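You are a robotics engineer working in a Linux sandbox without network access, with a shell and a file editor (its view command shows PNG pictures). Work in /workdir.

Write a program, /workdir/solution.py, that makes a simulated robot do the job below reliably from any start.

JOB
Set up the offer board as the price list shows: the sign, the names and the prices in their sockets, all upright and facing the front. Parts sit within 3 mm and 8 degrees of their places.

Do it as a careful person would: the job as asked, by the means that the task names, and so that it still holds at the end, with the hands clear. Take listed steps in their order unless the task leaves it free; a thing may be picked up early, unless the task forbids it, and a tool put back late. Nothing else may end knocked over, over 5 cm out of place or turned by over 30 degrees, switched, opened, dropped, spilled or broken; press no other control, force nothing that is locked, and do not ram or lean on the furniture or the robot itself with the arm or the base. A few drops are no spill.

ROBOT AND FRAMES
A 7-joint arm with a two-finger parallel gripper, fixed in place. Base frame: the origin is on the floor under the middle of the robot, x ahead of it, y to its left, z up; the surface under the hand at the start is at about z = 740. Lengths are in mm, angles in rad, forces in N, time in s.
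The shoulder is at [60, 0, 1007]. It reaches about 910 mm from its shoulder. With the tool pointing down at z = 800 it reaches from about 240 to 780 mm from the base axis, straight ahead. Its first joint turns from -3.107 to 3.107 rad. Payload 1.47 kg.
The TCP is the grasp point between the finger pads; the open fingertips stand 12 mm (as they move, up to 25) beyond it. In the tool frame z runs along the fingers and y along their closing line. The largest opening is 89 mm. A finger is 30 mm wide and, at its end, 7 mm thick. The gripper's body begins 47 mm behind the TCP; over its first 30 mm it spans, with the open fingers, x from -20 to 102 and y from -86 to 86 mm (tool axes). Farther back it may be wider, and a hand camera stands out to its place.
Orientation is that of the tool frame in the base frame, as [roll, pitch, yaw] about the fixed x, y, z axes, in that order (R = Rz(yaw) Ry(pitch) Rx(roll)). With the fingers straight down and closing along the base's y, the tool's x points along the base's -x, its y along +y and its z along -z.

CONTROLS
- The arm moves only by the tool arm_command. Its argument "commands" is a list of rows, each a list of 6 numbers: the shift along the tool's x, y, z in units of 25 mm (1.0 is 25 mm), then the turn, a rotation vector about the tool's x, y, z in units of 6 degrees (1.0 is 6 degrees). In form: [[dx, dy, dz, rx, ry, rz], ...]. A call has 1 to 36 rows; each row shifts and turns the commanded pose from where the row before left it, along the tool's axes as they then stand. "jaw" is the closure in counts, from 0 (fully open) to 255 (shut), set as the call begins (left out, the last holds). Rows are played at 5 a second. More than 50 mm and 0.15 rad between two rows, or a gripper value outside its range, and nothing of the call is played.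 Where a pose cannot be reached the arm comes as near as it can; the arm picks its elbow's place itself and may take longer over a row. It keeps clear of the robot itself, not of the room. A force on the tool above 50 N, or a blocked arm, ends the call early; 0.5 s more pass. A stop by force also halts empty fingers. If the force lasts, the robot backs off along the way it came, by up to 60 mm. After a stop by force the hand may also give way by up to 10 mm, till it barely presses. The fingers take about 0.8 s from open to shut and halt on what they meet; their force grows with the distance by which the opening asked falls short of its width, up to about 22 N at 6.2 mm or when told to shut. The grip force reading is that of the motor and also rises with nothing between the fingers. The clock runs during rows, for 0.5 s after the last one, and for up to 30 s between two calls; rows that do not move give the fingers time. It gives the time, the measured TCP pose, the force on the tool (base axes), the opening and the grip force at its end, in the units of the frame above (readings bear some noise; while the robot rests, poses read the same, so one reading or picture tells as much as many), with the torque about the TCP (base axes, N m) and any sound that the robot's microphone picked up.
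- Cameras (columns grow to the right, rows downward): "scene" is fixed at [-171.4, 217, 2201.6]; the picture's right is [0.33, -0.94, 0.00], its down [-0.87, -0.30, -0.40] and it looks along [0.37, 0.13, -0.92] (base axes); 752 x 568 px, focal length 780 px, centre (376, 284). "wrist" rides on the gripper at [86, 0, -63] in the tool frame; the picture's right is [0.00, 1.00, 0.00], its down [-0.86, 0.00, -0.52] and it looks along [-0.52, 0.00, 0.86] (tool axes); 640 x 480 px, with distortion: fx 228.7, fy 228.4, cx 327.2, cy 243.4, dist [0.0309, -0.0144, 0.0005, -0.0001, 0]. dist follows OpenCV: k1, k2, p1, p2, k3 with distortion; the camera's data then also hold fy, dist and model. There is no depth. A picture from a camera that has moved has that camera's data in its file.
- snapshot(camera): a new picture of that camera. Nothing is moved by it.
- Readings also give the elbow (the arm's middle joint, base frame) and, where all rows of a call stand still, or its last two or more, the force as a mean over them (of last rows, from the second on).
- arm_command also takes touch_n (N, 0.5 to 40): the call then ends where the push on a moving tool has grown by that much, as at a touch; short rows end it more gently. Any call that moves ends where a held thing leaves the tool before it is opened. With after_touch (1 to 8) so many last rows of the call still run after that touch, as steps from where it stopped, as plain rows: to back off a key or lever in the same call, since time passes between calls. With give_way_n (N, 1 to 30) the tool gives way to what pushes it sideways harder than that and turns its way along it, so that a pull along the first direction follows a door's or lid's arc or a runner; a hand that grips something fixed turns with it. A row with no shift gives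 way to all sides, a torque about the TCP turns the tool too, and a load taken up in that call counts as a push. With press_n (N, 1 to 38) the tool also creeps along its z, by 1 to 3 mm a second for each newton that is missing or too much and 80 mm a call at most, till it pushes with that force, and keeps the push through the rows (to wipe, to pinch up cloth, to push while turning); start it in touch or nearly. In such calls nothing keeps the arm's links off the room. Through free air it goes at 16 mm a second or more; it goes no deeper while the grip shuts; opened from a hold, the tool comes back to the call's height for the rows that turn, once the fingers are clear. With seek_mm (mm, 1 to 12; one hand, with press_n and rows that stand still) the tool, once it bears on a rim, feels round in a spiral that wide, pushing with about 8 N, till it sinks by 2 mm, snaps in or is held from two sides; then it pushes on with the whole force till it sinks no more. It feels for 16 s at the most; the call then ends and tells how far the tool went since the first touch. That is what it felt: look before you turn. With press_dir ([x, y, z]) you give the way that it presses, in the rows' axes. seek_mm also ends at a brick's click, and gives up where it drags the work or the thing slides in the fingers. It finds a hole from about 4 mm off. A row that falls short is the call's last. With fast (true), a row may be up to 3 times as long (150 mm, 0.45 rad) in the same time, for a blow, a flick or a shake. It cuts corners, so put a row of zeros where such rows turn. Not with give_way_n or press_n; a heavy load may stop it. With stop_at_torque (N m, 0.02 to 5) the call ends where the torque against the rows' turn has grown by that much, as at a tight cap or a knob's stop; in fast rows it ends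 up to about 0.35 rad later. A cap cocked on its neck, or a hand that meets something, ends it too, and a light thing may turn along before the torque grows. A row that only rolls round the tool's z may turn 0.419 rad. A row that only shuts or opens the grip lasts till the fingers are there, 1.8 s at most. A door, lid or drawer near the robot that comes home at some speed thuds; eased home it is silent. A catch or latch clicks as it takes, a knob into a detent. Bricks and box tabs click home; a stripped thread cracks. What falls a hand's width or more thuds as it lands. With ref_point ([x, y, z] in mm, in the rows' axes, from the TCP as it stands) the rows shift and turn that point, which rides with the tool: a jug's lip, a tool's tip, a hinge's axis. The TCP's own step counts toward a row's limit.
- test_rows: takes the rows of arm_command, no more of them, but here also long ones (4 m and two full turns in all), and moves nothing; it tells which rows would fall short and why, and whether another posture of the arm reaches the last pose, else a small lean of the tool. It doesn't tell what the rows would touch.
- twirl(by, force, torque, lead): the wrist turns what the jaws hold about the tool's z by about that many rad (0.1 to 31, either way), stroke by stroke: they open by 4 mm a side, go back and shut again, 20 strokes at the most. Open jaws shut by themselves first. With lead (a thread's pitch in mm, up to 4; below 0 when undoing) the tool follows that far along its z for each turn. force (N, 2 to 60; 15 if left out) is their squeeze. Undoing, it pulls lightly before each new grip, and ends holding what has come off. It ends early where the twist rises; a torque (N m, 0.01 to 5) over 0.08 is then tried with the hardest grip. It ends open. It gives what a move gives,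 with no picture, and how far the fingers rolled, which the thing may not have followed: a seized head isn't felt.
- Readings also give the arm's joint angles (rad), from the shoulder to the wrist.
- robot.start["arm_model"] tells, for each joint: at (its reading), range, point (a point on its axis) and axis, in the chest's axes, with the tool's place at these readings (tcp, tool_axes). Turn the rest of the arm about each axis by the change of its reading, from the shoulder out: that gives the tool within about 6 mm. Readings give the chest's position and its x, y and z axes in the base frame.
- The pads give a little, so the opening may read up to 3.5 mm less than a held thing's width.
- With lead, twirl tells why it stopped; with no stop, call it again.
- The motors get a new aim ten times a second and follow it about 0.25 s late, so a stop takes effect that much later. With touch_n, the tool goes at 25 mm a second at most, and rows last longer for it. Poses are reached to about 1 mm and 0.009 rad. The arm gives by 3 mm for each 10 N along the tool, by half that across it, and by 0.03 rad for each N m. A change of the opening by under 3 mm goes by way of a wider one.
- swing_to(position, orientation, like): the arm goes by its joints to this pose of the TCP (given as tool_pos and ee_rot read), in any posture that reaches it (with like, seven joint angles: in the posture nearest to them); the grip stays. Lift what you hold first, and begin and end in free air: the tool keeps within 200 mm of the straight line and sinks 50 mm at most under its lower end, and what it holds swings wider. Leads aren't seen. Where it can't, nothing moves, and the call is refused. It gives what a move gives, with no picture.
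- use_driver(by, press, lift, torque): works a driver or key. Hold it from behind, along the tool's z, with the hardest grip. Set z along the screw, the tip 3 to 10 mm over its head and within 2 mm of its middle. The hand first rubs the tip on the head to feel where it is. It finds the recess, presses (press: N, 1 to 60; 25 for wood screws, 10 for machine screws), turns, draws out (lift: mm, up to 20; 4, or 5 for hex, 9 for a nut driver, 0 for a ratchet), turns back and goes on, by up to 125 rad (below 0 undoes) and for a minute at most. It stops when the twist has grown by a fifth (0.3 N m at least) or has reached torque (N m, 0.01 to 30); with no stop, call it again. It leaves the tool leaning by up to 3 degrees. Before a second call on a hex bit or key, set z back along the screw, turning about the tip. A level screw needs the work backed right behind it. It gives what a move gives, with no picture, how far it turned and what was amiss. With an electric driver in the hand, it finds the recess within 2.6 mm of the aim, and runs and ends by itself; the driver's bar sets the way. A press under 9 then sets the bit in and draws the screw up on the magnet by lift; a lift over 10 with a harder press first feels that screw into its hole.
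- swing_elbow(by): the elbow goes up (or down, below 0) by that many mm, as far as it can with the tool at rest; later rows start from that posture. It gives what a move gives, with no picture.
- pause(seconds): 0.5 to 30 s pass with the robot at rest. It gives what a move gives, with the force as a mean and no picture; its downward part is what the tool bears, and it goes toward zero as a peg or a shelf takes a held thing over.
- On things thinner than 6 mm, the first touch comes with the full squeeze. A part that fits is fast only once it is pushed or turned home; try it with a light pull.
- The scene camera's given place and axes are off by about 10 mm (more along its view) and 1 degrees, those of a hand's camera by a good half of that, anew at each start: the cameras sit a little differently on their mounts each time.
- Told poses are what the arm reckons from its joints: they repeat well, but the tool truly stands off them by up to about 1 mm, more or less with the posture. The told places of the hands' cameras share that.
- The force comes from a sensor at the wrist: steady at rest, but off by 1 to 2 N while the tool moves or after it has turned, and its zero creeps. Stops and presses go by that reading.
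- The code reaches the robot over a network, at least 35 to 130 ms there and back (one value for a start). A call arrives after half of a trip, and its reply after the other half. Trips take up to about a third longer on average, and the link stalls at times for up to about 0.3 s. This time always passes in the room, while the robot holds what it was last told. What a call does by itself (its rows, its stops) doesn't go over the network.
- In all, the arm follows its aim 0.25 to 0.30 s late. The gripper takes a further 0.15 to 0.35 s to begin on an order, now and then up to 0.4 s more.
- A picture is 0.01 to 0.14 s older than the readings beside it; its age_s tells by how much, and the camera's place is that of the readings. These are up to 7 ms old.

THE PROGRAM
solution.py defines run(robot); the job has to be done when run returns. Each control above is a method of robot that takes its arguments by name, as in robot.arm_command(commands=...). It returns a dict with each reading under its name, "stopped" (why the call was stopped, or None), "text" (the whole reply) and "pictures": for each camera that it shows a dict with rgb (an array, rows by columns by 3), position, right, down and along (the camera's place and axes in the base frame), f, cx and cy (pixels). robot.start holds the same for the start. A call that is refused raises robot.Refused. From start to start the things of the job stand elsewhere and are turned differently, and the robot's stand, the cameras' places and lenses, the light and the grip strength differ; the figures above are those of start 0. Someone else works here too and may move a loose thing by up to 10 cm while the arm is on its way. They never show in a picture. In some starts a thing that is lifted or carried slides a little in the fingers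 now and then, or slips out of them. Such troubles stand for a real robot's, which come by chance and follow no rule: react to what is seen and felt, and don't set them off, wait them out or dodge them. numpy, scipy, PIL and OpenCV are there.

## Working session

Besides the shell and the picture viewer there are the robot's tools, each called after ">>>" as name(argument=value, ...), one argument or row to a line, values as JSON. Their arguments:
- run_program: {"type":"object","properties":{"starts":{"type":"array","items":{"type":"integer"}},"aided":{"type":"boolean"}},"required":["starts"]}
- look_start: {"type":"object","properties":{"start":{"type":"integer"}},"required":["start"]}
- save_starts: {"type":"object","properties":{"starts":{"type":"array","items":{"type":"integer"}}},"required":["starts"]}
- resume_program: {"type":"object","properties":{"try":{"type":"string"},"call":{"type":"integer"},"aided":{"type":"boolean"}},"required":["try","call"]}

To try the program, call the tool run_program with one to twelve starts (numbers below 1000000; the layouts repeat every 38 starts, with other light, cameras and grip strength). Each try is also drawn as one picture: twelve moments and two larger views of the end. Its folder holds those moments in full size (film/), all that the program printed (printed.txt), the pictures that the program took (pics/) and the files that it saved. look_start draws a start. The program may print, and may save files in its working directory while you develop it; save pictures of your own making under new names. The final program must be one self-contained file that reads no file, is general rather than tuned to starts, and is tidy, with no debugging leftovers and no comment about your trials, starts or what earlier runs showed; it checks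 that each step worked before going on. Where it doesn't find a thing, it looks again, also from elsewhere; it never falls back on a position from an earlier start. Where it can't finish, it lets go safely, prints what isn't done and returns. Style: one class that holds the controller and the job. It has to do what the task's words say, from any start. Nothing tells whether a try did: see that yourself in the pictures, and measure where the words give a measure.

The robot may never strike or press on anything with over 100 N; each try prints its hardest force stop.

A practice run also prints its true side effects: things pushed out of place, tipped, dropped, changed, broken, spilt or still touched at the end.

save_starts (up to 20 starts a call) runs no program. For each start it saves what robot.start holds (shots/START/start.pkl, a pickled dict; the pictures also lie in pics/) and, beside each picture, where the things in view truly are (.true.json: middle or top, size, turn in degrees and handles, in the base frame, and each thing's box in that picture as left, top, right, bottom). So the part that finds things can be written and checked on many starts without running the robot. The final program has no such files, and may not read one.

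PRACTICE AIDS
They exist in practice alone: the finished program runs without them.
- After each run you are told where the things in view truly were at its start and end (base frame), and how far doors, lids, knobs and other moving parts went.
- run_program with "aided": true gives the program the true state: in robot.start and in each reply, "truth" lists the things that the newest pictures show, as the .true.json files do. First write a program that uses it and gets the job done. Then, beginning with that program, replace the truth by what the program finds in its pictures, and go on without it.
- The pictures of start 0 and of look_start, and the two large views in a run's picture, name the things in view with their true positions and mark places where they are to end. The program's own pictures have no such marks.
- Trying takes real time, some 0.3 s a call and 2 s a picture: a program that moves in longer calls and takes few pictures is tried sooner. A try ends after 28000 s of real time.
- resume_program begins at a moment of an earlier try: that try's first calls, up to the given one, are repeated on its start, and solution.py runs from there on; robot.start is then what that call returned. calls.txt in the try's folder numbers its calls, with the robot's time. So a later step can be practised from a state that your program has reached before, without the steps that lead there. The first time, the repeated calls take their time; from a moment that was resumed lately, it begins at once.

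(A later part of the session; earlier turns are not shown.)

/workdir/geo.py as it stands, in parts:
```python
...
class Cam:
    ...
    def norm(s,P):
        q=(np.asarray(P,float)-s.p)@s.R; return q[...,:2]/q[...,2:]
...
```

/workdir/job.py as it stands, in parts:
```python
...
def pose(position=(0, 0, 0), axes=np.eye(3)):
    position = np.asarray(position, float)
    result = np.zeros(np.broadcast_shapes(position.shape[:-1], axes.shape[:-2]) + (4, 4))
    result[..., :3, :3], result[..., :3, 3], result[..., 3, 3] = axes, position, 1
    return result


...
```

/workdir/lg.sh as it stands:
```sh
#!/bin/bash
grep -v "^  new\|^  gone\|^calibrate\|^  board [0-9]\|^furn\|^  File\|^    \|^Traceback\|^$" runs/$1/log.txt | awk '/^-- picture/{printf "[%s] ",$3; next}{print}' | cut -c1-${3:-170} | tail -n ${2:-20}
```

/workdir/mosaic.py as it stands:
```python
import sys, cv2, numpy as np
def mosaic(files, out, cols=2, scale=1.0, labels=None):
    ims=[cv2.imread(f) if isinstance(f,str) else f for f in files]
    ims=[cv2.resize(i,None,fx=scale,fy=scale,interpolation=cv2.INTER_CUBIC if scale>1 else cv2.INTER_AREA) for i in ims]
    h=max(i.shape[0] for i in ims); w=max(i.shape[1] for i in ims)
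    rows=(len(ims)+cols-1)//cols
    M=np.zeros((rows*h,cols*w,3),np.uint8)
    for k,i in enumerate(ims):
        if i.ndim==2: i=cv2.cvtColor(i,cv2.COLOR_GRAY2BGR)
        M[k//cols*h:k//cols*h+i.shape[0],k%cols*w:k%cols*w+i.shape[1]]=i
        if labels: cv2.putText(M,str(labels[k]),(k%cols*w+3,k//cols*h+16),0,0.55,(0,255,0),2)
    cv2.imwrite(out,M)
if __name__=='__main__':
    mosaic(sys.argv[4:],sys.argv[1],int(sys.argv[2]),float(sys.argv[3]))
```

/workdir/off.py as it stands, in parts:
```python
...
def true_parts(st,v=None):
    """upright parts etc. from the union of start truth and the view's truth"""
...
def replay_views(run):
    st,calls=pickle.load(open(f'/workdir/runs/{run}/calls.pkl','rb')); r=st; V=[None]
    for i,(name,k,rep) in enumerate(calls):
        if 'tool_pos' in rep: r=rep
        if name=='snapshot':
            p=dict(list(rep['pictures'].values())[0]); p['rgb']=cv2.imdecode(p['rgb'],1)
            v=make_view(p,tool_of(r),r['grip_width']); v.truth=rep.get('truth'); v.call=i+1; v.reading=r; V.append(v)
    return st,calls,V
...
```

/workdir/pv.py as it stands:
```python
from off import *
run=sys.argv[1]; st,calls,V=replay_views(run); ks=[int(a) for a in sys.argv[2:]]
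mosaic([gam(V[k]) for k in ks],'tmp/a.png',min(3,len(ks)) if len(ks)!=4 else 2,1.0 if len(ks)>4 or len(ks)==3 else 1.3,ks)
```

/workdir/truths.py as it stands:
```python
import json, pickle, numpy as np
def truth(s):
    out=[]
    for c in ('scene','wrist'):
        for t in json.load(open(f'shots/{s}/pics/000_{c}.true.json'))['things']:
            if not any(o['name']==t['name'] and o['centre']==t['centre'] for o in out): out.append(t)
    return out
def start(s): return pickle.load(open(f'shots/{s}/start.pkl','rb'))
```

```bash
cd /workdir && ./lg.sh 014_start0 2000 | grep -v "shows\|line up\|  hold" | head -120 | cut -c1-150
```

```text
[1] [2] [3] [4] [5] [6] [7] [8] [9] examine name [189 336 759|yaw -47 up -0.00 0.00 1.00] 1
[10] examine name [244 562 763|yaw 68 up 0.00 0.00 1.00] 1
[11] serve 0 SUGAR [349 661 759|yaw -23 up -0.00 0.00 1.00]
[12] move [351 659 785|yaw -38 up -0.17 0.00 -0.98] open 47 to 0  grip [ 2.6  0.  25.8]
picked 18.1 18.0
TEST DROP [ -1.4  -3.  -92.8]
MISHAP test drop [304 390 831|yaw -45 up -0.17 0.00 -0.99] 
[13] [14] [15] [16]   pinpoint name [311 401 765|yaw 137 up -0.01 -1.00 -0.05] 0.89 0.39
serve 0 SUGAR [311 401 765|yaw -43 up 0.01 -1.00 0.05]
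move [276 419 786|yaw -8 up 0.87 -0.05 -0.49] open 97 to None [228 385 785|yaw 66 up -1.00 0.00 0.00] grip [-41.3 -21.6   0. ]
picked 21.9 36.0
MISHAP the part is not between the pads [247 420 843|yaw -9 up 0.87 -0.06 -0.49] 
[18] [19] [20] [21]   pinpoint name [324 398 765|yaw -43 up 0.00 1.00 -0.00] 0.91 0.43
serve 0 SUGAR [324 398 765|yaw -43 up 0.00 -1.00 0.00]
move [287 420 784|yaw -4 up 0.94 -0.00 -0.34] open 97 to None [254 344 785|yaw 61 up -1.00 0.00 0.00] grip [-46.4 -19.4   0. ]
picked 45.1 36.0
MISHAP the part is not between the pads [263 419 837|yaw -4 up 0.94 -0.00 -0.34] 
[23] [24] [25] [26]   pinpoint name [328 399 765|yaw -43 up -0.00 -1.00 0.00] 0.94 0.44
serve 0 SUGAR [328 399 765|yaw -43 up -0.00 -1.00 0.00]
move [293 418 785|yaw -3 up 0.94 -0.00 -0.34] open 97 to None [277 330 785|yaw 57 up -1.00 0.00 0.00] grip [-42.4 -19.4   0. ]
picked 41.6 36.0
MISHAP the part is not between the pads [265 415 838|yaw -5 up 0.94 -0.01 -0.34] 
[28] [29] [30] [31]   pinpoint name [329 402 765|yaw 138 up -0.00 1.00 0.00] 0.93 0.48
serve 0 SUGAR [329 402 765|yaw -42 up 0.00 -1.00 0.00]
move [288 429 782|yaw -15 up 0.94 -0.00 -0.34] open 79 to None [224 414 785|yaw 68 up -1.00 0.00 0.00] grip [-50.4 -17.4   0. ]
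picked 30.8 36.0
MISHAP the part is not between the pads [255 440 837|yaw -15 up 0.94 -0.00 -0.34] 
[33] [34] [35] [36]   pinpoint name [335 401 765|yaw -43 up 0.00 1.00 -0.00] 0.92 0.43
serve 0 SUGAR [335 401 765|yaw -43 up 0.00 -1.00 0.00]
move [300 420 784|yaw -3 up 0.94 -0.00 -0.34] open 97 to None [224 414 785|yaw 68 up -1.00 0.00 0.00] grip [-42.4 -19.4   0. ]
picked 41.3 36.0
MISHAP the part is not between the pads [270 417 838|yaw -5 up 0.94 -0.01 -0.34] 
[38] [39] [40] [41] [42]   pinpoint name [338 400 765|yaw 138 up -0.00 -1.00 -0.00] 0.93 0.48
serve 0 SUGAR [338 400 765|yaw -42 up 0.00 -1.00 0.00]
move [297 428 782|yaw -15 up 0.94 -0.00 -0.34] open 79 to None [224 414 785|yaw 68 up -1.00 0.00 0.00] grip [-50.4 -17.4   0. ]
picked 11.6 36.0
MISHAP the part is not between the pads [264 438 838|yaw -15 up 0.94 -0.01 -0.34] 
[44]   board searched [ 2.8  6.4 -0.4 -0.1  0.  -2.1]
[45] [46] [47] [48] [49]   pinpoint name [354 398 765|yaw -44 up 0.00 1.00 0.00] 0.89 0.31
serve 0 SUGAR [354 398 765|yaw -44 up 0.00 -1.00 -0.00]
move [317 421 784|yaw -4 up 0.94 0.00 -0.34] open 97 to None [224 414 785|yaw 68 up -1.00 0.00 0.00] grip [-46.4 -19.4   0. ]
picked 44.3 36.0
MISHAP the part is not between the pads [295 419 837|yaw -7 up 0.94 -0.01 -0.34] 
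[51] [52] [53] [54] [55] [56]   pinpoint name [354 401 765|yaw -44 up 0.00 -1.00 0.02] 0.76 0.29
serve 0 SUGAR [354 401 765|yaw -44 up 0.00 -1.00 0.02]
move [319 422 784|yaw -8 up 0.94 -0.02 -0.34] open 97 to None [224 414 785|yaw 68 up -1.00 0.00 0.00] grip [-42.4 -19.4   0. ]
picked 37.3 36.0
MISHAP the part slipped out of the fingers [315 421 810|yaw -7 up 0.94 -0.02 -0.34] 
[58]   board searched [ 5.1  8.2 -0.7 -0.1 -0.1 -1.9]
[59] [60] [61]   pinpoint name [372 396 765|yaw 133 up -0.00 1.00 0.00] 0.92 0.37
serve 0 SUGAR [372 396 765|yaw -47 up 0.00 -1.00 0.00]
MISHAP there is no way to take it [307 407 916|yaw 25 up 0.26 0.00 -0.97] 
[62] examine digit [607 421 759|yaw -152 up -0.00 -0.00 1.00] 1
[63] examine digit [811 73 759|yaw -53 up 0.00 0.00 1.00] 1
[64] examine digit [514 267 759|yaw 50 up -0.00 -0.00 1.00] 1
[65] examine digit [607 421 759|yaw -152 up -0.00 -0.00 1.00] 2
[66] examine digit [513 267 759|yaw 50 up -0.00 -0.00 1.00] 2
[67] examine digit [607 421 759|yaw -152 up -0.00 -0.00 1.00] 3
[68] examine digit [607 421 759|yaw -152 up -0.00 -0.00 1.00] 4
[69] serve 1 3 [607 421 759|yaw -156 up 0.00 0.00 1.00]
[70] move [616 426 781|yaw 39 up -0.00 -0.00 -1.00] open 47 to 1  grip [-10.   0.  22.]
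picked 18.1 18.0
TEST DROP [-24.7  19.3   0. ]
SOUND ['heard: thud']
MISHAP test drop [380 354 918|yaw 134 up 0.00 -0.00 -1.00] 
[71] [72] [73] [74]   pinpoint digit [521 255 758|yaw -134 up 0.01 -0.04 1.00] 0.92 0.01
serve 1 3 [277 282 750|yaw -176 up -0.00 -1.00 0.00]
[75] move [280 266 773|yaw -71 up -0.64 -0.00 -0.77] open 55 to None [224 414 759|yaw 68 up 0.00 0.00 1.00] grip [  0.  -23.9  16.5]
picked 25.9 26.0
  lowered -0.3 [-0.6  0.8]
serve 1 3 [225 414 758|yaw 68 up -0.00 -0.00 1.00]
move [224 413 781|yaw 69 up -0.00 0.00 -1.00] open 36 to 1  grip [ 0.  0. 22.]
picked 18.1 18.0
  lowered 0.7 [ 0.4 -0.8]
examine digit [522 254 763|yaw 55 up 0.00 -0.00 1.00] 1
[80] serve 2 6 [521 254 762|yaw 45 up 0.00 0.00 1.00]
[81] move [525 250 785|yaw 136 up -0.00 -0.00 -1.00] open 44 to 2  grip [ 0.  -6.  25.9]
picked 25.9 26.0
  lowered -0.9 [0.6 0.3]
serve 3 0 [350 175 759|yaw 149 up 0.00 0.00 1.00]
[84] move [355 172 781|yaw -32 up -0.00 0.00 -1.00] open 36 to 3  grip [-6.  0. 22.]
picked 18.1 18.0
TEST DROP [  4.   -2.  -51.9]
MISHAP test drop [474 266 868|yaw 134 up -0.00 -0.00 -1.00] 
[85] [86] [87] [88]   pinpoint digit [473 264 767|yaw -41 up 0.97 0.03 -0.25] 0.81 0.58
examine digit [473 264 767|yaw -41 up 0.97 -0.03 0.25] 1
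examine digit [473 264 767|yaw -41 up 0.97 -0.03 0.25] 2
examine digit [473 264 767|yaw -41 up 0.97 -0.03 0.25] 3
examine digit [473 264 767|yaw -40 up 0.97 -0.03 0.25] 4
examine digit [473 264 767|yaw -40 up 0.97 -0.03 0.25] 5
examine digit [473 264 767|yaw -40 up 0.97 -0.03 0.25] 6
serve 3 0 [701 -39 759|yaw 78 up -0.00 -0.00 1.00]
[95] move [700 -44 781|yaw 78 up -0.00 0.00 -1.00] open 36 to 3  grip [-6.  0. 22.]
picked 18.1 18.0
  lowered 33.8 [ 0.8 -1. ]
  lowered 34.5 [ 1.8 -1. ]
MISHAP the part does not go into its socket [469 270 839|yaw -46 up 0.04 0.01 -1.00] 
  lowered 1.1 [0.3 0. ]
serve 3 0 [586 219 764|yaw 22 up -0.00 0.00 1.00]
[101] move [579 217 785|yaw 23 up -0.00 0.00 -1.00] open 36 to 3  grip [-6.  0. 22.]
picked 18.1 18.0
  lowered 33.7 [ 1.  -1.3]
  lowered 34.7 [ 0.4 -0.7]
MISHAP the part does not go into its socket [469 269 836|yaw -46 up 0.03 0.00 -1.00] 
  lowered 1.4 [ 1.5 -0.2]
serve 3 0 [587 220 764|yaw 23 up 0.00 0.00 1.00]
[107] move [580 217 785|yaw 23 up -0.00 0.00 -1.00] open 36 to 3  grip [-6.  0. 22.]
picked 18.1 18.0
  lowered 33.3 [ 1.6 -1.6]
  lowered 34.5 [ 3.4 -1.5]
MISHAP the part does not go into its socket [469 270 845|yaw -46 up 0.07 0.00 -1.00] 
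  lowered 0.8 [0.7 0. ]
serve 3 0 [587 220 763|yaw 22 up 0.00 0.00 1.00]
[113] move [580 217 785|yaw 22 up -0.00 0.00 -1.00] open 36 to 3  grip [-6.  0. 22.]
picked 18.1 18.0
  lowered 33.3 [ 0.7 -1.2]
  lowered 34.5 [ 2.  -1.1]
MISHAP the part does not go into its socket [469 269 837|yaw -46 up 0.03 0.00 -1.00] 
  lowered 1.5 [0.8 0.4]
serve 3 0 [587 219 764|yaw 23 up -0.00 -0.00 1.00]
```

View /workdir/runs/014_start22/film.png

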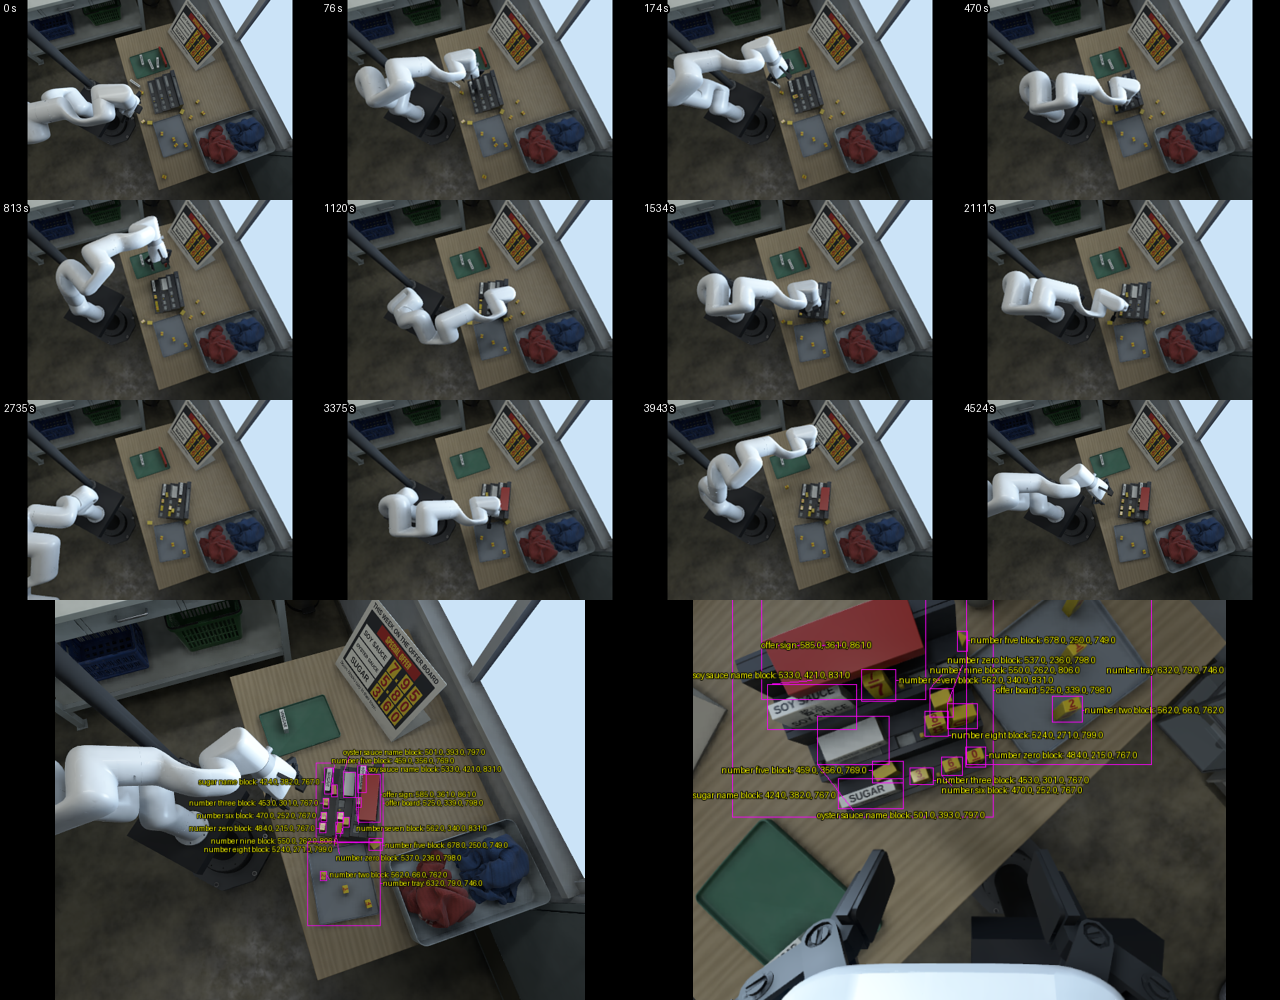

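```bash
cd /workdir && for r in 33 6 22 0; do echo == $r; grep -v "^  new\|^  gone\|^  board\|shows\|line up\|  hold" runs/014_start$r/log.txt | awk '/^-- picture/{p=$3; next}{print "["p"] "$0}' | grep -A4 "TEST DROP" | grep -v "MISHAP test\|SOUND\|^--\|picked\|lowered" | cut -c1-105 | awk '/TEST DROP/{printf "\n%s",$0; n=0; next} n<2{printf " ||%s",$0; n++}'; echo; done | sed 's/  */ /g; s/\.00//g' | cut -c1-210
```

```text
== 33

[16] TEST DROP [-46.8 -25. 0. ] ||[17] examine digit [444 200 763|yaw -65 up 0 0 1] 1 ||[18] examine digit [622 206 763|yaw -35 up 0 0 1] 1
[27] TEST DROP [ 1.5 1.6 -58.3] ||[28] examine digit [240 249 754|yaw -120 up 1 0 -0] 1 ||[29] serve 2 6 [240 250 754|yaw -119 up 1 0 -0]
[36] TEST DROP [ 8.4 -33.3 0. ] ||[37] serve 3 0 [662 106 759|yaw -169 up -0 -0 1] ||[38] move [662 106 781|yaw 10 up -0 0 -1] open 36 to 3 grip [-0. 0. 22.]
[41] TEST DROP [-11.5 12.4 0. ] ||[46] pinpoint name [271 515 803|yaw -48 up -0.09 -0.01 1] 0.95 0.17 ||[46] serve 4 OYSTER SAUCE [271 515 803|yaw -48 up -0.09 -0.01 1]
[58] TEST DROP [ 0.2 2.8 -38.9] ||[59] serve 7 0 [407 250 754|yaw -7 up -0 -1 -0] ||[60] move [411 262 780|yaw 55 up -0.34 -0 -0.94] open 68 to None [512 128 763|yaw -29 up 0 0 1.0
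[67] TEST DROP [ 0.8 0.8 -0.4] ||[77] pinpoint name [320 548 832|yaw -47 up 0 -0 -1] 0.94 0.05 ||[85] NOT FOUND le "solution.py", line 1750, in fill
[89] TEST DROP [-1.5 -4.6 -6.2] ||[93] pinpoint digit [414 461 829|yaw -35 up -0 1 0.01] 0.93 0.71 ||[93] serve 10 9 [414 461 829|yaw -35 up -0 -1 -0.01]
[107] TEST DROP [-6.1 22.4 0. ] ||[111] pinpoint digit [437 427 838|yaw 109 up -0.01 0.04 1] 0.82 0.55 ||[111] serve 11 5 [437 427 838|yaw -71 up 0.01 -0.04 1]
[115] TEST DROP [ 0.2 -0.1 -28. ] ||[119] pinpoint sign [409 529 874|yaw -47 up 0 0 -1] 0.9 0.51 ||[119] serve 12 SPECIAL OFFER [409 529 874|yaw -47 up 0 -0 1]
== 6

[25] TEST DROP [ -1.9 1.5 -33.6] ||[29] pinpoint digit [383 101 764|yaw -94 up 0.01 -0.94 0.35] 0.96 0.9 ||[29] serve 1 3 [383 101 764|yaw -94 up 0.01 -0.94 0.35]
[41] TEST DROP [ 2.7 1. -59.9] ||[42] serve 3 0 [459 -187 763|yaw 77 up 0 0 1] ||[43] move [458 -190 785|yaw -103 up -0.17 -0 -0.98] open 36 to 3 grip [-2.6 0. 21.8]
[47] TEST DROP [ -2.7 4.2 -50.6] ||[53] pinpoint name [439 186 803|yaw -93 up -0.07 0.01 -1] 0.92 0.15 ||[57] pinpoint name [439 186 803|yaw 87 up 0.07 0 1] 0.93 0.16
[61] TEST DROP [ 2.3 11.6 0. ] ||[65] pinpoint digit [453 75 797|yaw -165 up -0.01 -1 0.01] 0.91 0.68 ||[65] serve 5 5 [453 75 797|yaw -165 up -0.01 -1 0.01]
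[79] TEST DROP [21.3 57.8 0. ] ||[83] pinpoint digit [452 87 801|yaw -100 up 1 -0.05 -0] 0.92 0.4 ||[83] examine digit [452 87 801|yaw -100 up 1 -0.05 -0] 1
[94] TEST DROP [ 1.1 0.9 -19.6] ||[98] pinpoint name [491 181 829|yaw -93 up -0 -0.94 -0.34] 0.96 0.24 ||[98] serve 8 SOY SAUCE [491 181 829|yaw -93 up -0 0.94 0.34]
[126] TEST DROP [-1.7 -1.6 -8.9] ||[130] pinpoint digit [498 25 830|yaw 77 up 0.01 -1 -0.01] 0.9 0.86 ||[130] serve 10 9 [498 25 830|yaw -103 up -0.01 -1 0.01]
[140] TEST DROP [ 2.2 -0.2 -22.9] ||[144] pinpoint digit [352 10 765|yaw -96 up -0 -1 0] 0.93 0.55 ||[144] examine digit [352 10 765|yaw -96 up -0 1 -0] 1
[164] TEST DROP [-2. -2.5 -5.3] ||[168] pinpoint sign [548 91 874|yaw -96 up 0 0.01 -1] 0.9 0.47 ||[168] serve 12 SPECIAL OFFER [548 91 874|yaw -96 up 0 -0.01 1]
== 22

[13] TEST DROP [ 9.4 -4.8 0. ] ||[18] pinpoint name [335 358 774|yaw 131 up -0 0.01 1] 0.86 0.28 ||[18] serve 0 SUGAR [335 358 774|yaw -49 up 0 -0.01 1]
[24] TEST DROP [-10.4 -6.5 0. ] ||[28] pinpoint digit [388 309 765|yaw -41 up 0.01 1 0] 0.92 0.75 ||[28] serve 1 3 [388 309 765|yaw -41 up 0.01 -1 -0]
[37] TEST DROP [ 36.4 -23. 0. ] ||[38] serve 2 6 [371 166 749|yaw -33 up -0 -1 -0] ||[39] move [381 183 772|yaw 58 up -0.34 -0 -0.94] open 44 to None [280 266 758|yaw 50 up 0 0 1
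[45] TEST DROP [ 0.3 -1.4 -5.4] ||[49] pinpoint digit [436 235 771|yaw -47 up 0.64 -0.01 0.77] 0.95 0.51 ||[49] examine digit [436 235 771|yaw -47 up 0.64 -0.01 0.77] 1
[90] TEST DROP [-29.9 -33.8 0. ] ||[94] pinpoint name [382 409 797|yaw 128 up -0 1 -0.03] 0.85 0.32 ||[94] examine name [382 409 797|yaw -52 up 0 1 0.03] 1
[165] TEST DROP [ 1.4 -0.1 -19.7] ||[169] pinpoint digit [457 358 769|yaw -60 up 1 -0 -0.01] 0.95 0.44 ||[169] examine digit [457 358 769|yaw -240 up 1 0 0.01] 1
[203] TEST DROP [ 0.3 1.5 -30.9] ||[207] pinpoint digit [481 268 774|yaw 112 up -0.01 -0.11 -0.99] 0.72 0.31 ||[207] serve 6 8 [481 268 774|yaw 112 up -0.01 0.11 0.99]
[259] TEST DROP [ 0.2 -1.8 -6.2] ||[263] pinpoint digit [537 236 798|yaw -71 up -0.97 -0.03 -0.22] 0.74 0.54 ||[263] examine digit [537 236 798|yaw -251 up -0.97 0.03 0.22] 1
[287] TEST DROP [ 8.2 -2.5 0. ] ||[291] pinpoint name [541 419 838|yaw 111 up -0 0 1] 0.93 0.24 ||[291] serve 8 SOY SAUCE [541 419 838|yaw -69 up 0 -0 1]
[295] TEST DROP [-0.2 -1.2 -4. ] ||[299] pinpoint digit [574 343 829|yaw 121 up -0.02 1 -0.01] 0.93 0.77 ||[299] serve 9 7 [574 343 829|yaw -59 up 0.02 -1 -0.01]
[308] TEST DROP [ 2.7 1.4 -16.7] ||[312] pinpoint digit [549 261 806|yaw -69 up 0.01 0.04 -1] 0.83 0.36 ||[312] examine digit [549 261 806|yaw -69 up 0.01 0.04 -1] 1
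[353] TEST DROP [ 5.5 -1.3 -16.4] ||[357] pinpoint sign [585 361 862|yaw -71 up 0 -0.98 0.19] 0.9 1.09 ||[357] examine sign [585 361 862|yaw 109 up -0 0.98 0.19] 1
== 0

[12] TEST DROP [ -1.4 -3. -92.8] ||[16] pinpoint name [311 401 765|yaw 137 up -0.01 -1 -0.05] 0.89 0.39 ||[16] serve 0 SUGAR [311 401 765|yaw -43 up 0.01 -1 0.05]
[70] TEST DROP [-24.7 19.3 0. ] ||[74] pinpoint digit [521 255 758|yaw -134 up 0.01 -0.04 1] 0.92 0.01 ||[74] serve 1 3 [277 282 750|yaw -176 up -0 -1 0]
[84] TEST DROP [ 4. -2. -51.9] ||[88] pinpoint digit [473 264 767|yaw -41 up 0.97 0.03 -0.25] 0.81 0.58 ||[88] examine digit [473 264 767|yaw -41 up 0.97 -0.03 0.25] 1
[149] TEST DROP [-7.7 15.9 0. ] ||[153] pinpoint name [384 449 806|yaw 131 up -0 -0 1] 0.95 0.2 ||[153] serve 4 OYSTER SAUCE [384 449 806|yaw -49 up 0 0 1]
[157] TEST DROP [-17.8 27.3 0. ] ||[161] pinpoint digit [434 371 801|yaw -245 up -1 0.05 -0.02] 0.68 0.62 ||[161] serve 5 5 [434 371 801|yaw -65 up -1 -0.05 0.02]
[167] TEST DROP [ -2.7 -11.4 0. ] ||[171] pinpoint digit [529 311 797|yaw 73 up 0 1 0] 0.95 0.93 ||[171] serve 6 8 [529 311 797|yaw -107 up -0 -1 0]
[179] TEST DROP [-8.1 -4.5 0. ] ||[180] examine digit [593 239 754|yaw 121 up -0 1 0] 1 ||[181] examine digit [593 239 754|yaw -61 up -0 1 0] 2
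[189] TEST DROP [-38.8 -5.6 0. ] ||[193] pinpoint name [395 464 806|yaw 133 up 0 0.03 1] 0.82 0.27 ||[193] serve 8 SOY SAUCE [395 464 806|yaw -47 up -0 -0.03 1]
[199] TEST DROP [ 0.5 -1.8 -33.9] ||[203] pinpoint digit [486 436 833|yaw -256 up 1 0.01 0] 0.94 0.53 ||[203] examine digit [486 436 833|yaw -76 up 1 -0.01 -0] 1
[212] TEST DROP [-10.6 -17.6 0. ] ||[216] pinpoint digit [511 331 821|yaw 119 up 0.49 0.60 -0.63] 0.88 0.6 ||[216] serve 10 9 [511 331 821|yaw -61 up -0.49 0.60 0.63]
[240] TEST DROP [29. 12.3 0. ] ||[244] pinpoint digit [576 336 829|yaw -46 up -0 -1 0.01] 0.93 1.02 ||[244] examine digit [576 336 829|yaw -46 up -0 1 -0.01] 1
[252] TEST DROP [ -2.9 -0.6 -29.2] ||[253] examine sign [627 555 748|yaw -45 up 0 1 0] 1 ||[254] examine sign [628 556 748|yaw 134 up -0 1 0] 2
```

```bash
cd /workdir && grep -n -B12 -A8 "passed its limit" runs/014_start33/log.txt | grep -v "shows\|  board\|  new" | cut -c1-170 | head -40; grep -B6 -A3 "no way there\|no way to a pose" runs/014_start{0,6}/log.txt | grep "UNTANGLE\|SHORT\|MISHAP" | cut -c1-250 | head
```

```text
340-move [475 307 780|yaw 164 up -0.34 0.00 -0.94] open 84 to None [512 128 763|yaw -29 up 0.00 0.00 1.00] grip [  0.  -26.5  12.1]
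341-STOPPED arm_command stopped in row 5: the held thing left the tool; the commanded pose is now the measured one
342-MISHAP the arm was stopped: stopped in row 5: the held thing left the tool; the commanded pose is now the measured one [477 309 789|yaw 164 up -0.34 0.00 -0.94] 
343--- picture 97 call 545 t 962.6
345-serve 10 9 [484 299 754|yaw 34 up 0.00 -1.00 -0.00]
346--- picture 98 call 549 t 971.5
348-  gone digit 9 [484 299 754|yaw 34 up 0.00 -1.00 -0.00]
349-serve 10 9 [488 286 754|yaw 21 up -0.00 -1.00 -0.00]
350--- picture 99 call 552 t 978.0
351-move [488 298 780|yaw 71 up -0.34 -0.00 -0.94] open 84 to None [512 128 763|yaw -29 up 0.00 0.00 1.00] grip [  0.  -26.5  12.1]
352:STOPPED arm_command stopped in row 3: the force on the tool passed its limit at 50 N (the readings are from after the stop); the commanded pose is now the measured on
353:MISHAP the arm was stopped: stopped in row 3: the force on the tool passed its limit at 50 N (the readings are from after the stop); the commanded pose is now the mea
354--- picture 100 call 560 t 991.7
356-serve 10 9 [489 287 754|yaw 21 up -0.00 -1.00 -0.00]
357--- picture 101 call 564 t 998.9
359-  gone digit 9 [489 287 754|yaw 21 up -0.00 -1.00 -0.00]
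360-  gone digit None [503 264 763|yaw -174 up -0.00 -0.00 1.00]
361-serve 10 9 [504 270 754|yaw 8 up -0.00 -1.00 -0.00]
runs/014_start0/log.txt-SHORT row 26, 27, 28, 29, 30, 31, 32, 33, 34, 35 (row 26: joint 7 at its end (1 is at the shoulder); short by 3.0 mm and 0.07 rad; another posture of the arm reaches the last pose)
runs/014_start0/log.txt-UNTANGLE 0
runs/014_start0/log.txt-SHORT row 23, 24, 25, 26, 27, 28, 29, 30 (row 23: joint 7 at its end (1 is at the shoulder); short by 9.0 mm and 0.122 rad; another posture of the arm reaches the last pose)
runs/014_start0/log.txt-UNTANGLE 1
runs/014_start0/log.txt:MISHAP it found no way there; nothing moved [454 175 1160|yaw 30 up 0.77 -0.00 -0.64] Traceback (most recent call last):
runs/014_start6/log.txt-SHORT row 5, 6, 7, 8, 9, 10, 11, 12, 13, 14, 15, 16, 17, 18, 19, 20, 21, 22, 23, 24, 25, 26, 27, 28, 29, 30, 31, 32, 33, 34, 35, 36 (row 5: the arm would meet the robot's body; short by 2.0 mm and 0.105 rad; no clear posture r
runs/014_start6/log.txt-UNTANGLE 0
runs/014_start6/log.txt-SHORT row 5, 6, 7, 8, 9, 10, 11, 12, 13, 14, 15, 16, 17, 18, 19, 20, 21, 22, 23, 24, 25, 26, 27, 28, 29, 30, 31, 32, 33, 34, 35, 36 (row 5: the arm would meet the robot's body; short by 2.0 mm and 0.105 rad; no clear posture r
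runs/014_start6/log.txt-UNTANGLE 1
runs/014_start6/log.txt-SHORT row 21 (row 21: the arm would meet the robot's body; short by 4.0 mm and 0.052 rad; another posture of the arm reaches the last pose)
```

```bash
cd /workdir && cat cl.py; python cl.py 014_start33 538 560 | cut -c1-200; python pv.py 014_start33 95 96 97 98 99 100
```

```text
import pickle,sys,numpy as np
np.set_printoptions(precision=1,suppress=True,linewidth=200)
st,calls=pickle.load(open(f'runs/{sys.argv[1]}/calls.pkl','rb')); a=int(sys.argv[2]); b=int(sys.argv[3]) if len(sys.argv)>3 else len(calls)
if a<0: a+=len(calls)+1
for i in range(a,b+1):
    n,k,r=calls[i-1]
    if n in('test_rows',): continue
    o={x:y for x,y in k.items() if x not in('commands','press_dir','like','orientation')}
    print(i,n,len(k.get('commands',[])) or '',o or '',*(r.get(x,'') for x in('time','tool_pos','ft_force','grip_width')),(r.get('stopped') or '')[:75],{x:y for x,y in r.items() if x not in ('stopped','text','time','tool_pos','ee_rot','ft_force','torque','grip_width','finger_force','joint angles','elbow',"joints allow a turn about the tool's z of",'chest position','chest axes','truth','pictures')} or '')
538 arm_command 1  948.7 [466.1, 310.1, 835.5] [-0.5, -1.3, -0.3] 84.0  
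539 arm_command 12 {'touch_n': 6} 951.7 [475.2, 305.8, 780.1] [-0.1, -0.1, -0.3] 84.0  
540 arm_command 5 {'jaw': 255} 954.5 [476.8, 308.9, 789.1] [-0.2, 0.1, -0.2] 0.0 stopped in row 5: the held thing left the tool; the commanded pose is now t {'mean force': [-1.75, -0.7, 6.13], 'stoppe
541 arm_command 2 {'jaw': 221} 955.9 [476.8, 309.2, 789.2] [0.0, 0.1, -0.1] 11.9  {'mean force': [-0.08, 0.13, -0.02]}
542 arm_command 3  957.2 [476.3, 308.8, 819.2] [0.0, -0.1, -0.2] 11.9  
544 arm_command 23  962.6 [484.6, 242.7, 957.7] [1.5, 2.1, 0.4] 11.9  {'mean force': [1.53, 2.11, 0.36]}
545 snapshot  {'camera': 'wrist'}      {'taken': ''}
546 arm_command 4 {'jaw': 14} 966.3 [484.6, 242.7, 957.7] [1.4, 2.1, 0.2] 84.0  {'mean force': [1.43, 2.13, 0.23]}
548 arm_command 22  971.5 [463.0, 309.2, 849.6] [0.1, 0.0, -0.2] 84.0  
549 snapshot  {'camera': 'wrist'}      {'taken': ''}
551 arm_command 20  978.0 [490.5, 309.4, 848.8] [-0.4, 3.7, 0.5] 84.0  
552 snapshot  {'camera': 'wrist'}      {'taken': ''}
553 arm_command 1  980.4 [490.8, 307.5, 834.9] [-0.8, 3.8, 0.6] 84.0  
554 arm_command 12 {'touch_n': 6} 983.5 [487.6, 297.9, 780.2] [0.3, -0.3, 0.1] 84.0  
555 arm_command 5 {'jaw': 255} 985.5 [488.3, 298.8, 783.8] [0.4, -0.1, 3.1] 0.0 stopped in row 3: the force on the tool passed its limit at 50 N (the readi {'mean force': [0.12, 0.18, 3.89], 'stops so
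556 arm_command 2 {'jaw': 221} 987.0 [487.8, 299.7, 784.6] [-0.2, -0.1, 5.4] 11.5  {'mean force': [-0.16, -0.06, 4.43], 'stops so far': '1, the hardest at 50 N'}
557 arm_command 3  988.3 [488.3, 298.6, 812.8] [0.2, -0.6, -0.3] 11.9  {'stops so far': '1, the hardest at 50 N'}
559 arm_command 13  991.7 [451.8, 220.3, 976.7] [1.3, -0.6, 0.0] 11.9  {'mean force': [1.2, -0.66, 0.05], 'stops so far': '1, the hardest at 50 N'}
560 snapshot  {'camera': 'wrist'}      {'taken': ''}
```

View /workdir/tmp/a.png

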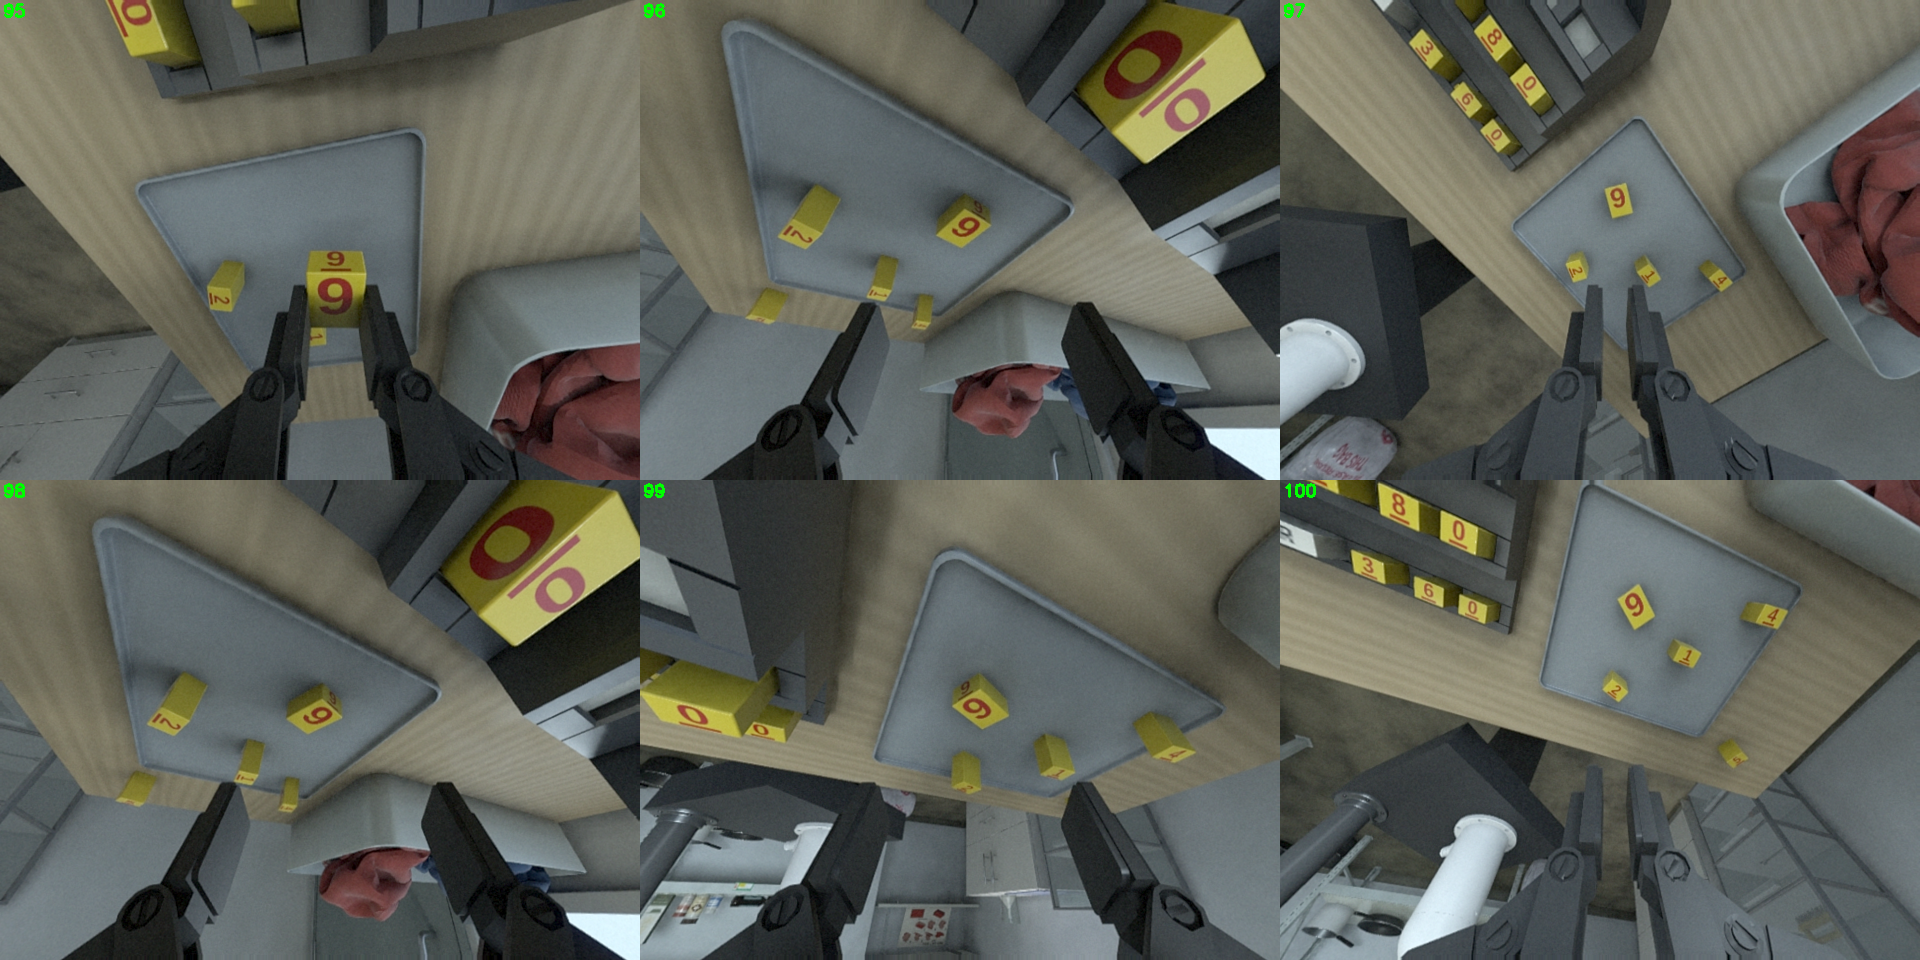

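```bash
cd /workdir && cat > t32.py <<'EOF'
from off import *
import re
# collect pinpoint cases
C=[]
for run in sys.argv[1:]:
    pic=0
    st,calls,V=replay_views(run)
    for l in open(f'runs/{run}/log.txt'):
        if l.startswith('-- picture'): pic=int(l.split()[2])
        m=re.match(r'  pinpoint (\w+) \[(\S+) (\S+) (\S+)\|yaw (\S+) up (\S+) (\S+) (\S+)\] (\S+) (\S+)',l)
        if m:
            kind=m[1]; p=np.array(m.groups()[1:4],float); up=np.array(m.groups()[5:8],float)
            T=[t for k in (pic-2,pic-1,pic) for t in true_parts(0,V[k]) if t.kind==kind]
            t=min(T,key=lambda t:np.linalg.norm(t.pose[:3,3]-p)) if T else None
            e=np.linalg.norm(t.pose[:3,3]-p) if t else 999
            tilt=np.degrees(np.arccos(min(abs(up[2]),1))); tt=min(t.tilt,180-t.tilt) if t else 0
            C.append((run,pic,kind,p,t.raw if t else None))
            ok=e<3.5 and abs(tilt-tt)<8
            if not ok or float(m[9])<.8 or float(m[10])<.17: print(run[4:],pic,kind,p,'err %.0f tilt %.0f/%.0f'%(e,tilt,tt),m[9],m[10],'OK' if ok else '')
print(len(C)); print(C[0][4])
pickle.dump(C,open('tmp/pin_cases.pkl','wb'))
EOF
python t32.py 014_start0 014_start6 014_start22 014_start33 | cut -c1-400
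```

```text
start0 56 name [354. 401. 765.] err 1 tilt 89/90 0.76 0.29 OK
start0 74 digit [521. 255. 758.] err 1 tilt 0/0 0.92 0.01 OK
start0 161 digit [434. 371. 801.] err 1 tilt 89/90 0.68 0.62 OK
start0 264 sign [466. 311. 721.] err 294 tilt 70/90 0.49 -0.15 
start0 271 sign [441. 309. 716.] err 311 tilt 75/90 0.56 -0.11 
start0 275 sign [460. 291. 704.] err 316 tilt 87/90 0.54 -0.07 
start6 53 name [439. 186. 803.] err 1 tilt 0/5 0.92 0.15 OK
start6 57 name [439. 186. 803.] err 1 tilt 0/5 0.93 0.16 OK
start6 174 digit [352.   9. 765.] err 1 tilt 89/90 0.96 -0.04 OK
start22 71 digit [411. 269. 771.] err 0 tilt 58/58 0.96 0.14 OK
start22 75 digit [411. 269. 771.] err 0 tilt 59/58 0.97 0.14 OK
start22 81 digit [411. 269. 771.] err 0 tilt 59/58 0.9 0.15 OK
start22 124 name [452. 414. 797.] err 0 tilt 89/90 0.78 0.32 OK
start22 194 digit [467. 255. 766.] err 1 tilt 77/74 0.83 -0.04 OK
start22 207 digit [481. 268. 774.] err 2 tilt 8/0 0.72 0.31 
start22 212 digit [484. 269. 778.] err 8 tilt 45/0 0.48 0.35 
start22 216 digit [481. 269. 783.] err 13 tilt 89/0 0.46 0.33 
start22 220 digit [489. 272. 774.] err 1 tilt 0/0 0.77 0.29 OK
start22 263 digit [537. 236. 798.] err 0 tilt 77/75 0.74 0.54 OK
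start22 278 digit [469. 257. 764.] err 4 tilt 8/76 0.86 -0.05 
start22 327 digit [469. 254. 766.] err 1 tilt 76/75 0.87 -0.04 OK
start22 344 digit [469. 254. 766.] err 1 tilt 76/75 0.86 -0.03 OK
start33 77 name [320. 548. 832.] err 2 tilt 0/0 0.94 0.05 OK
start33 127 name [320. 548. 832.] err 2 tilt 0/0 0.92 0.01 OK
start33 131 name [320. 548. 832.] err 2 tilt 0/0 0.88 0.01 OK
start33 138 name [320. 548. 832.] err 2 tilt 0/0 0.94 -0.02 OK
start33 154 name [320. 548. 832.] err 2 tilt 0/0 0.97 -0.0 OK
start33 162 name [320. 548. 831.] err 1 tilt 0/0 0.93 -0.02 OK
90
{'name': 'sugar name block', 'centre': [312.0, 401.0, 765.0], 'size': [88.0, 18.0, 36.0], 'yaw': -43.0, 'tilt': 87, 'foot_top_z': [755.0, 775.0]}
```

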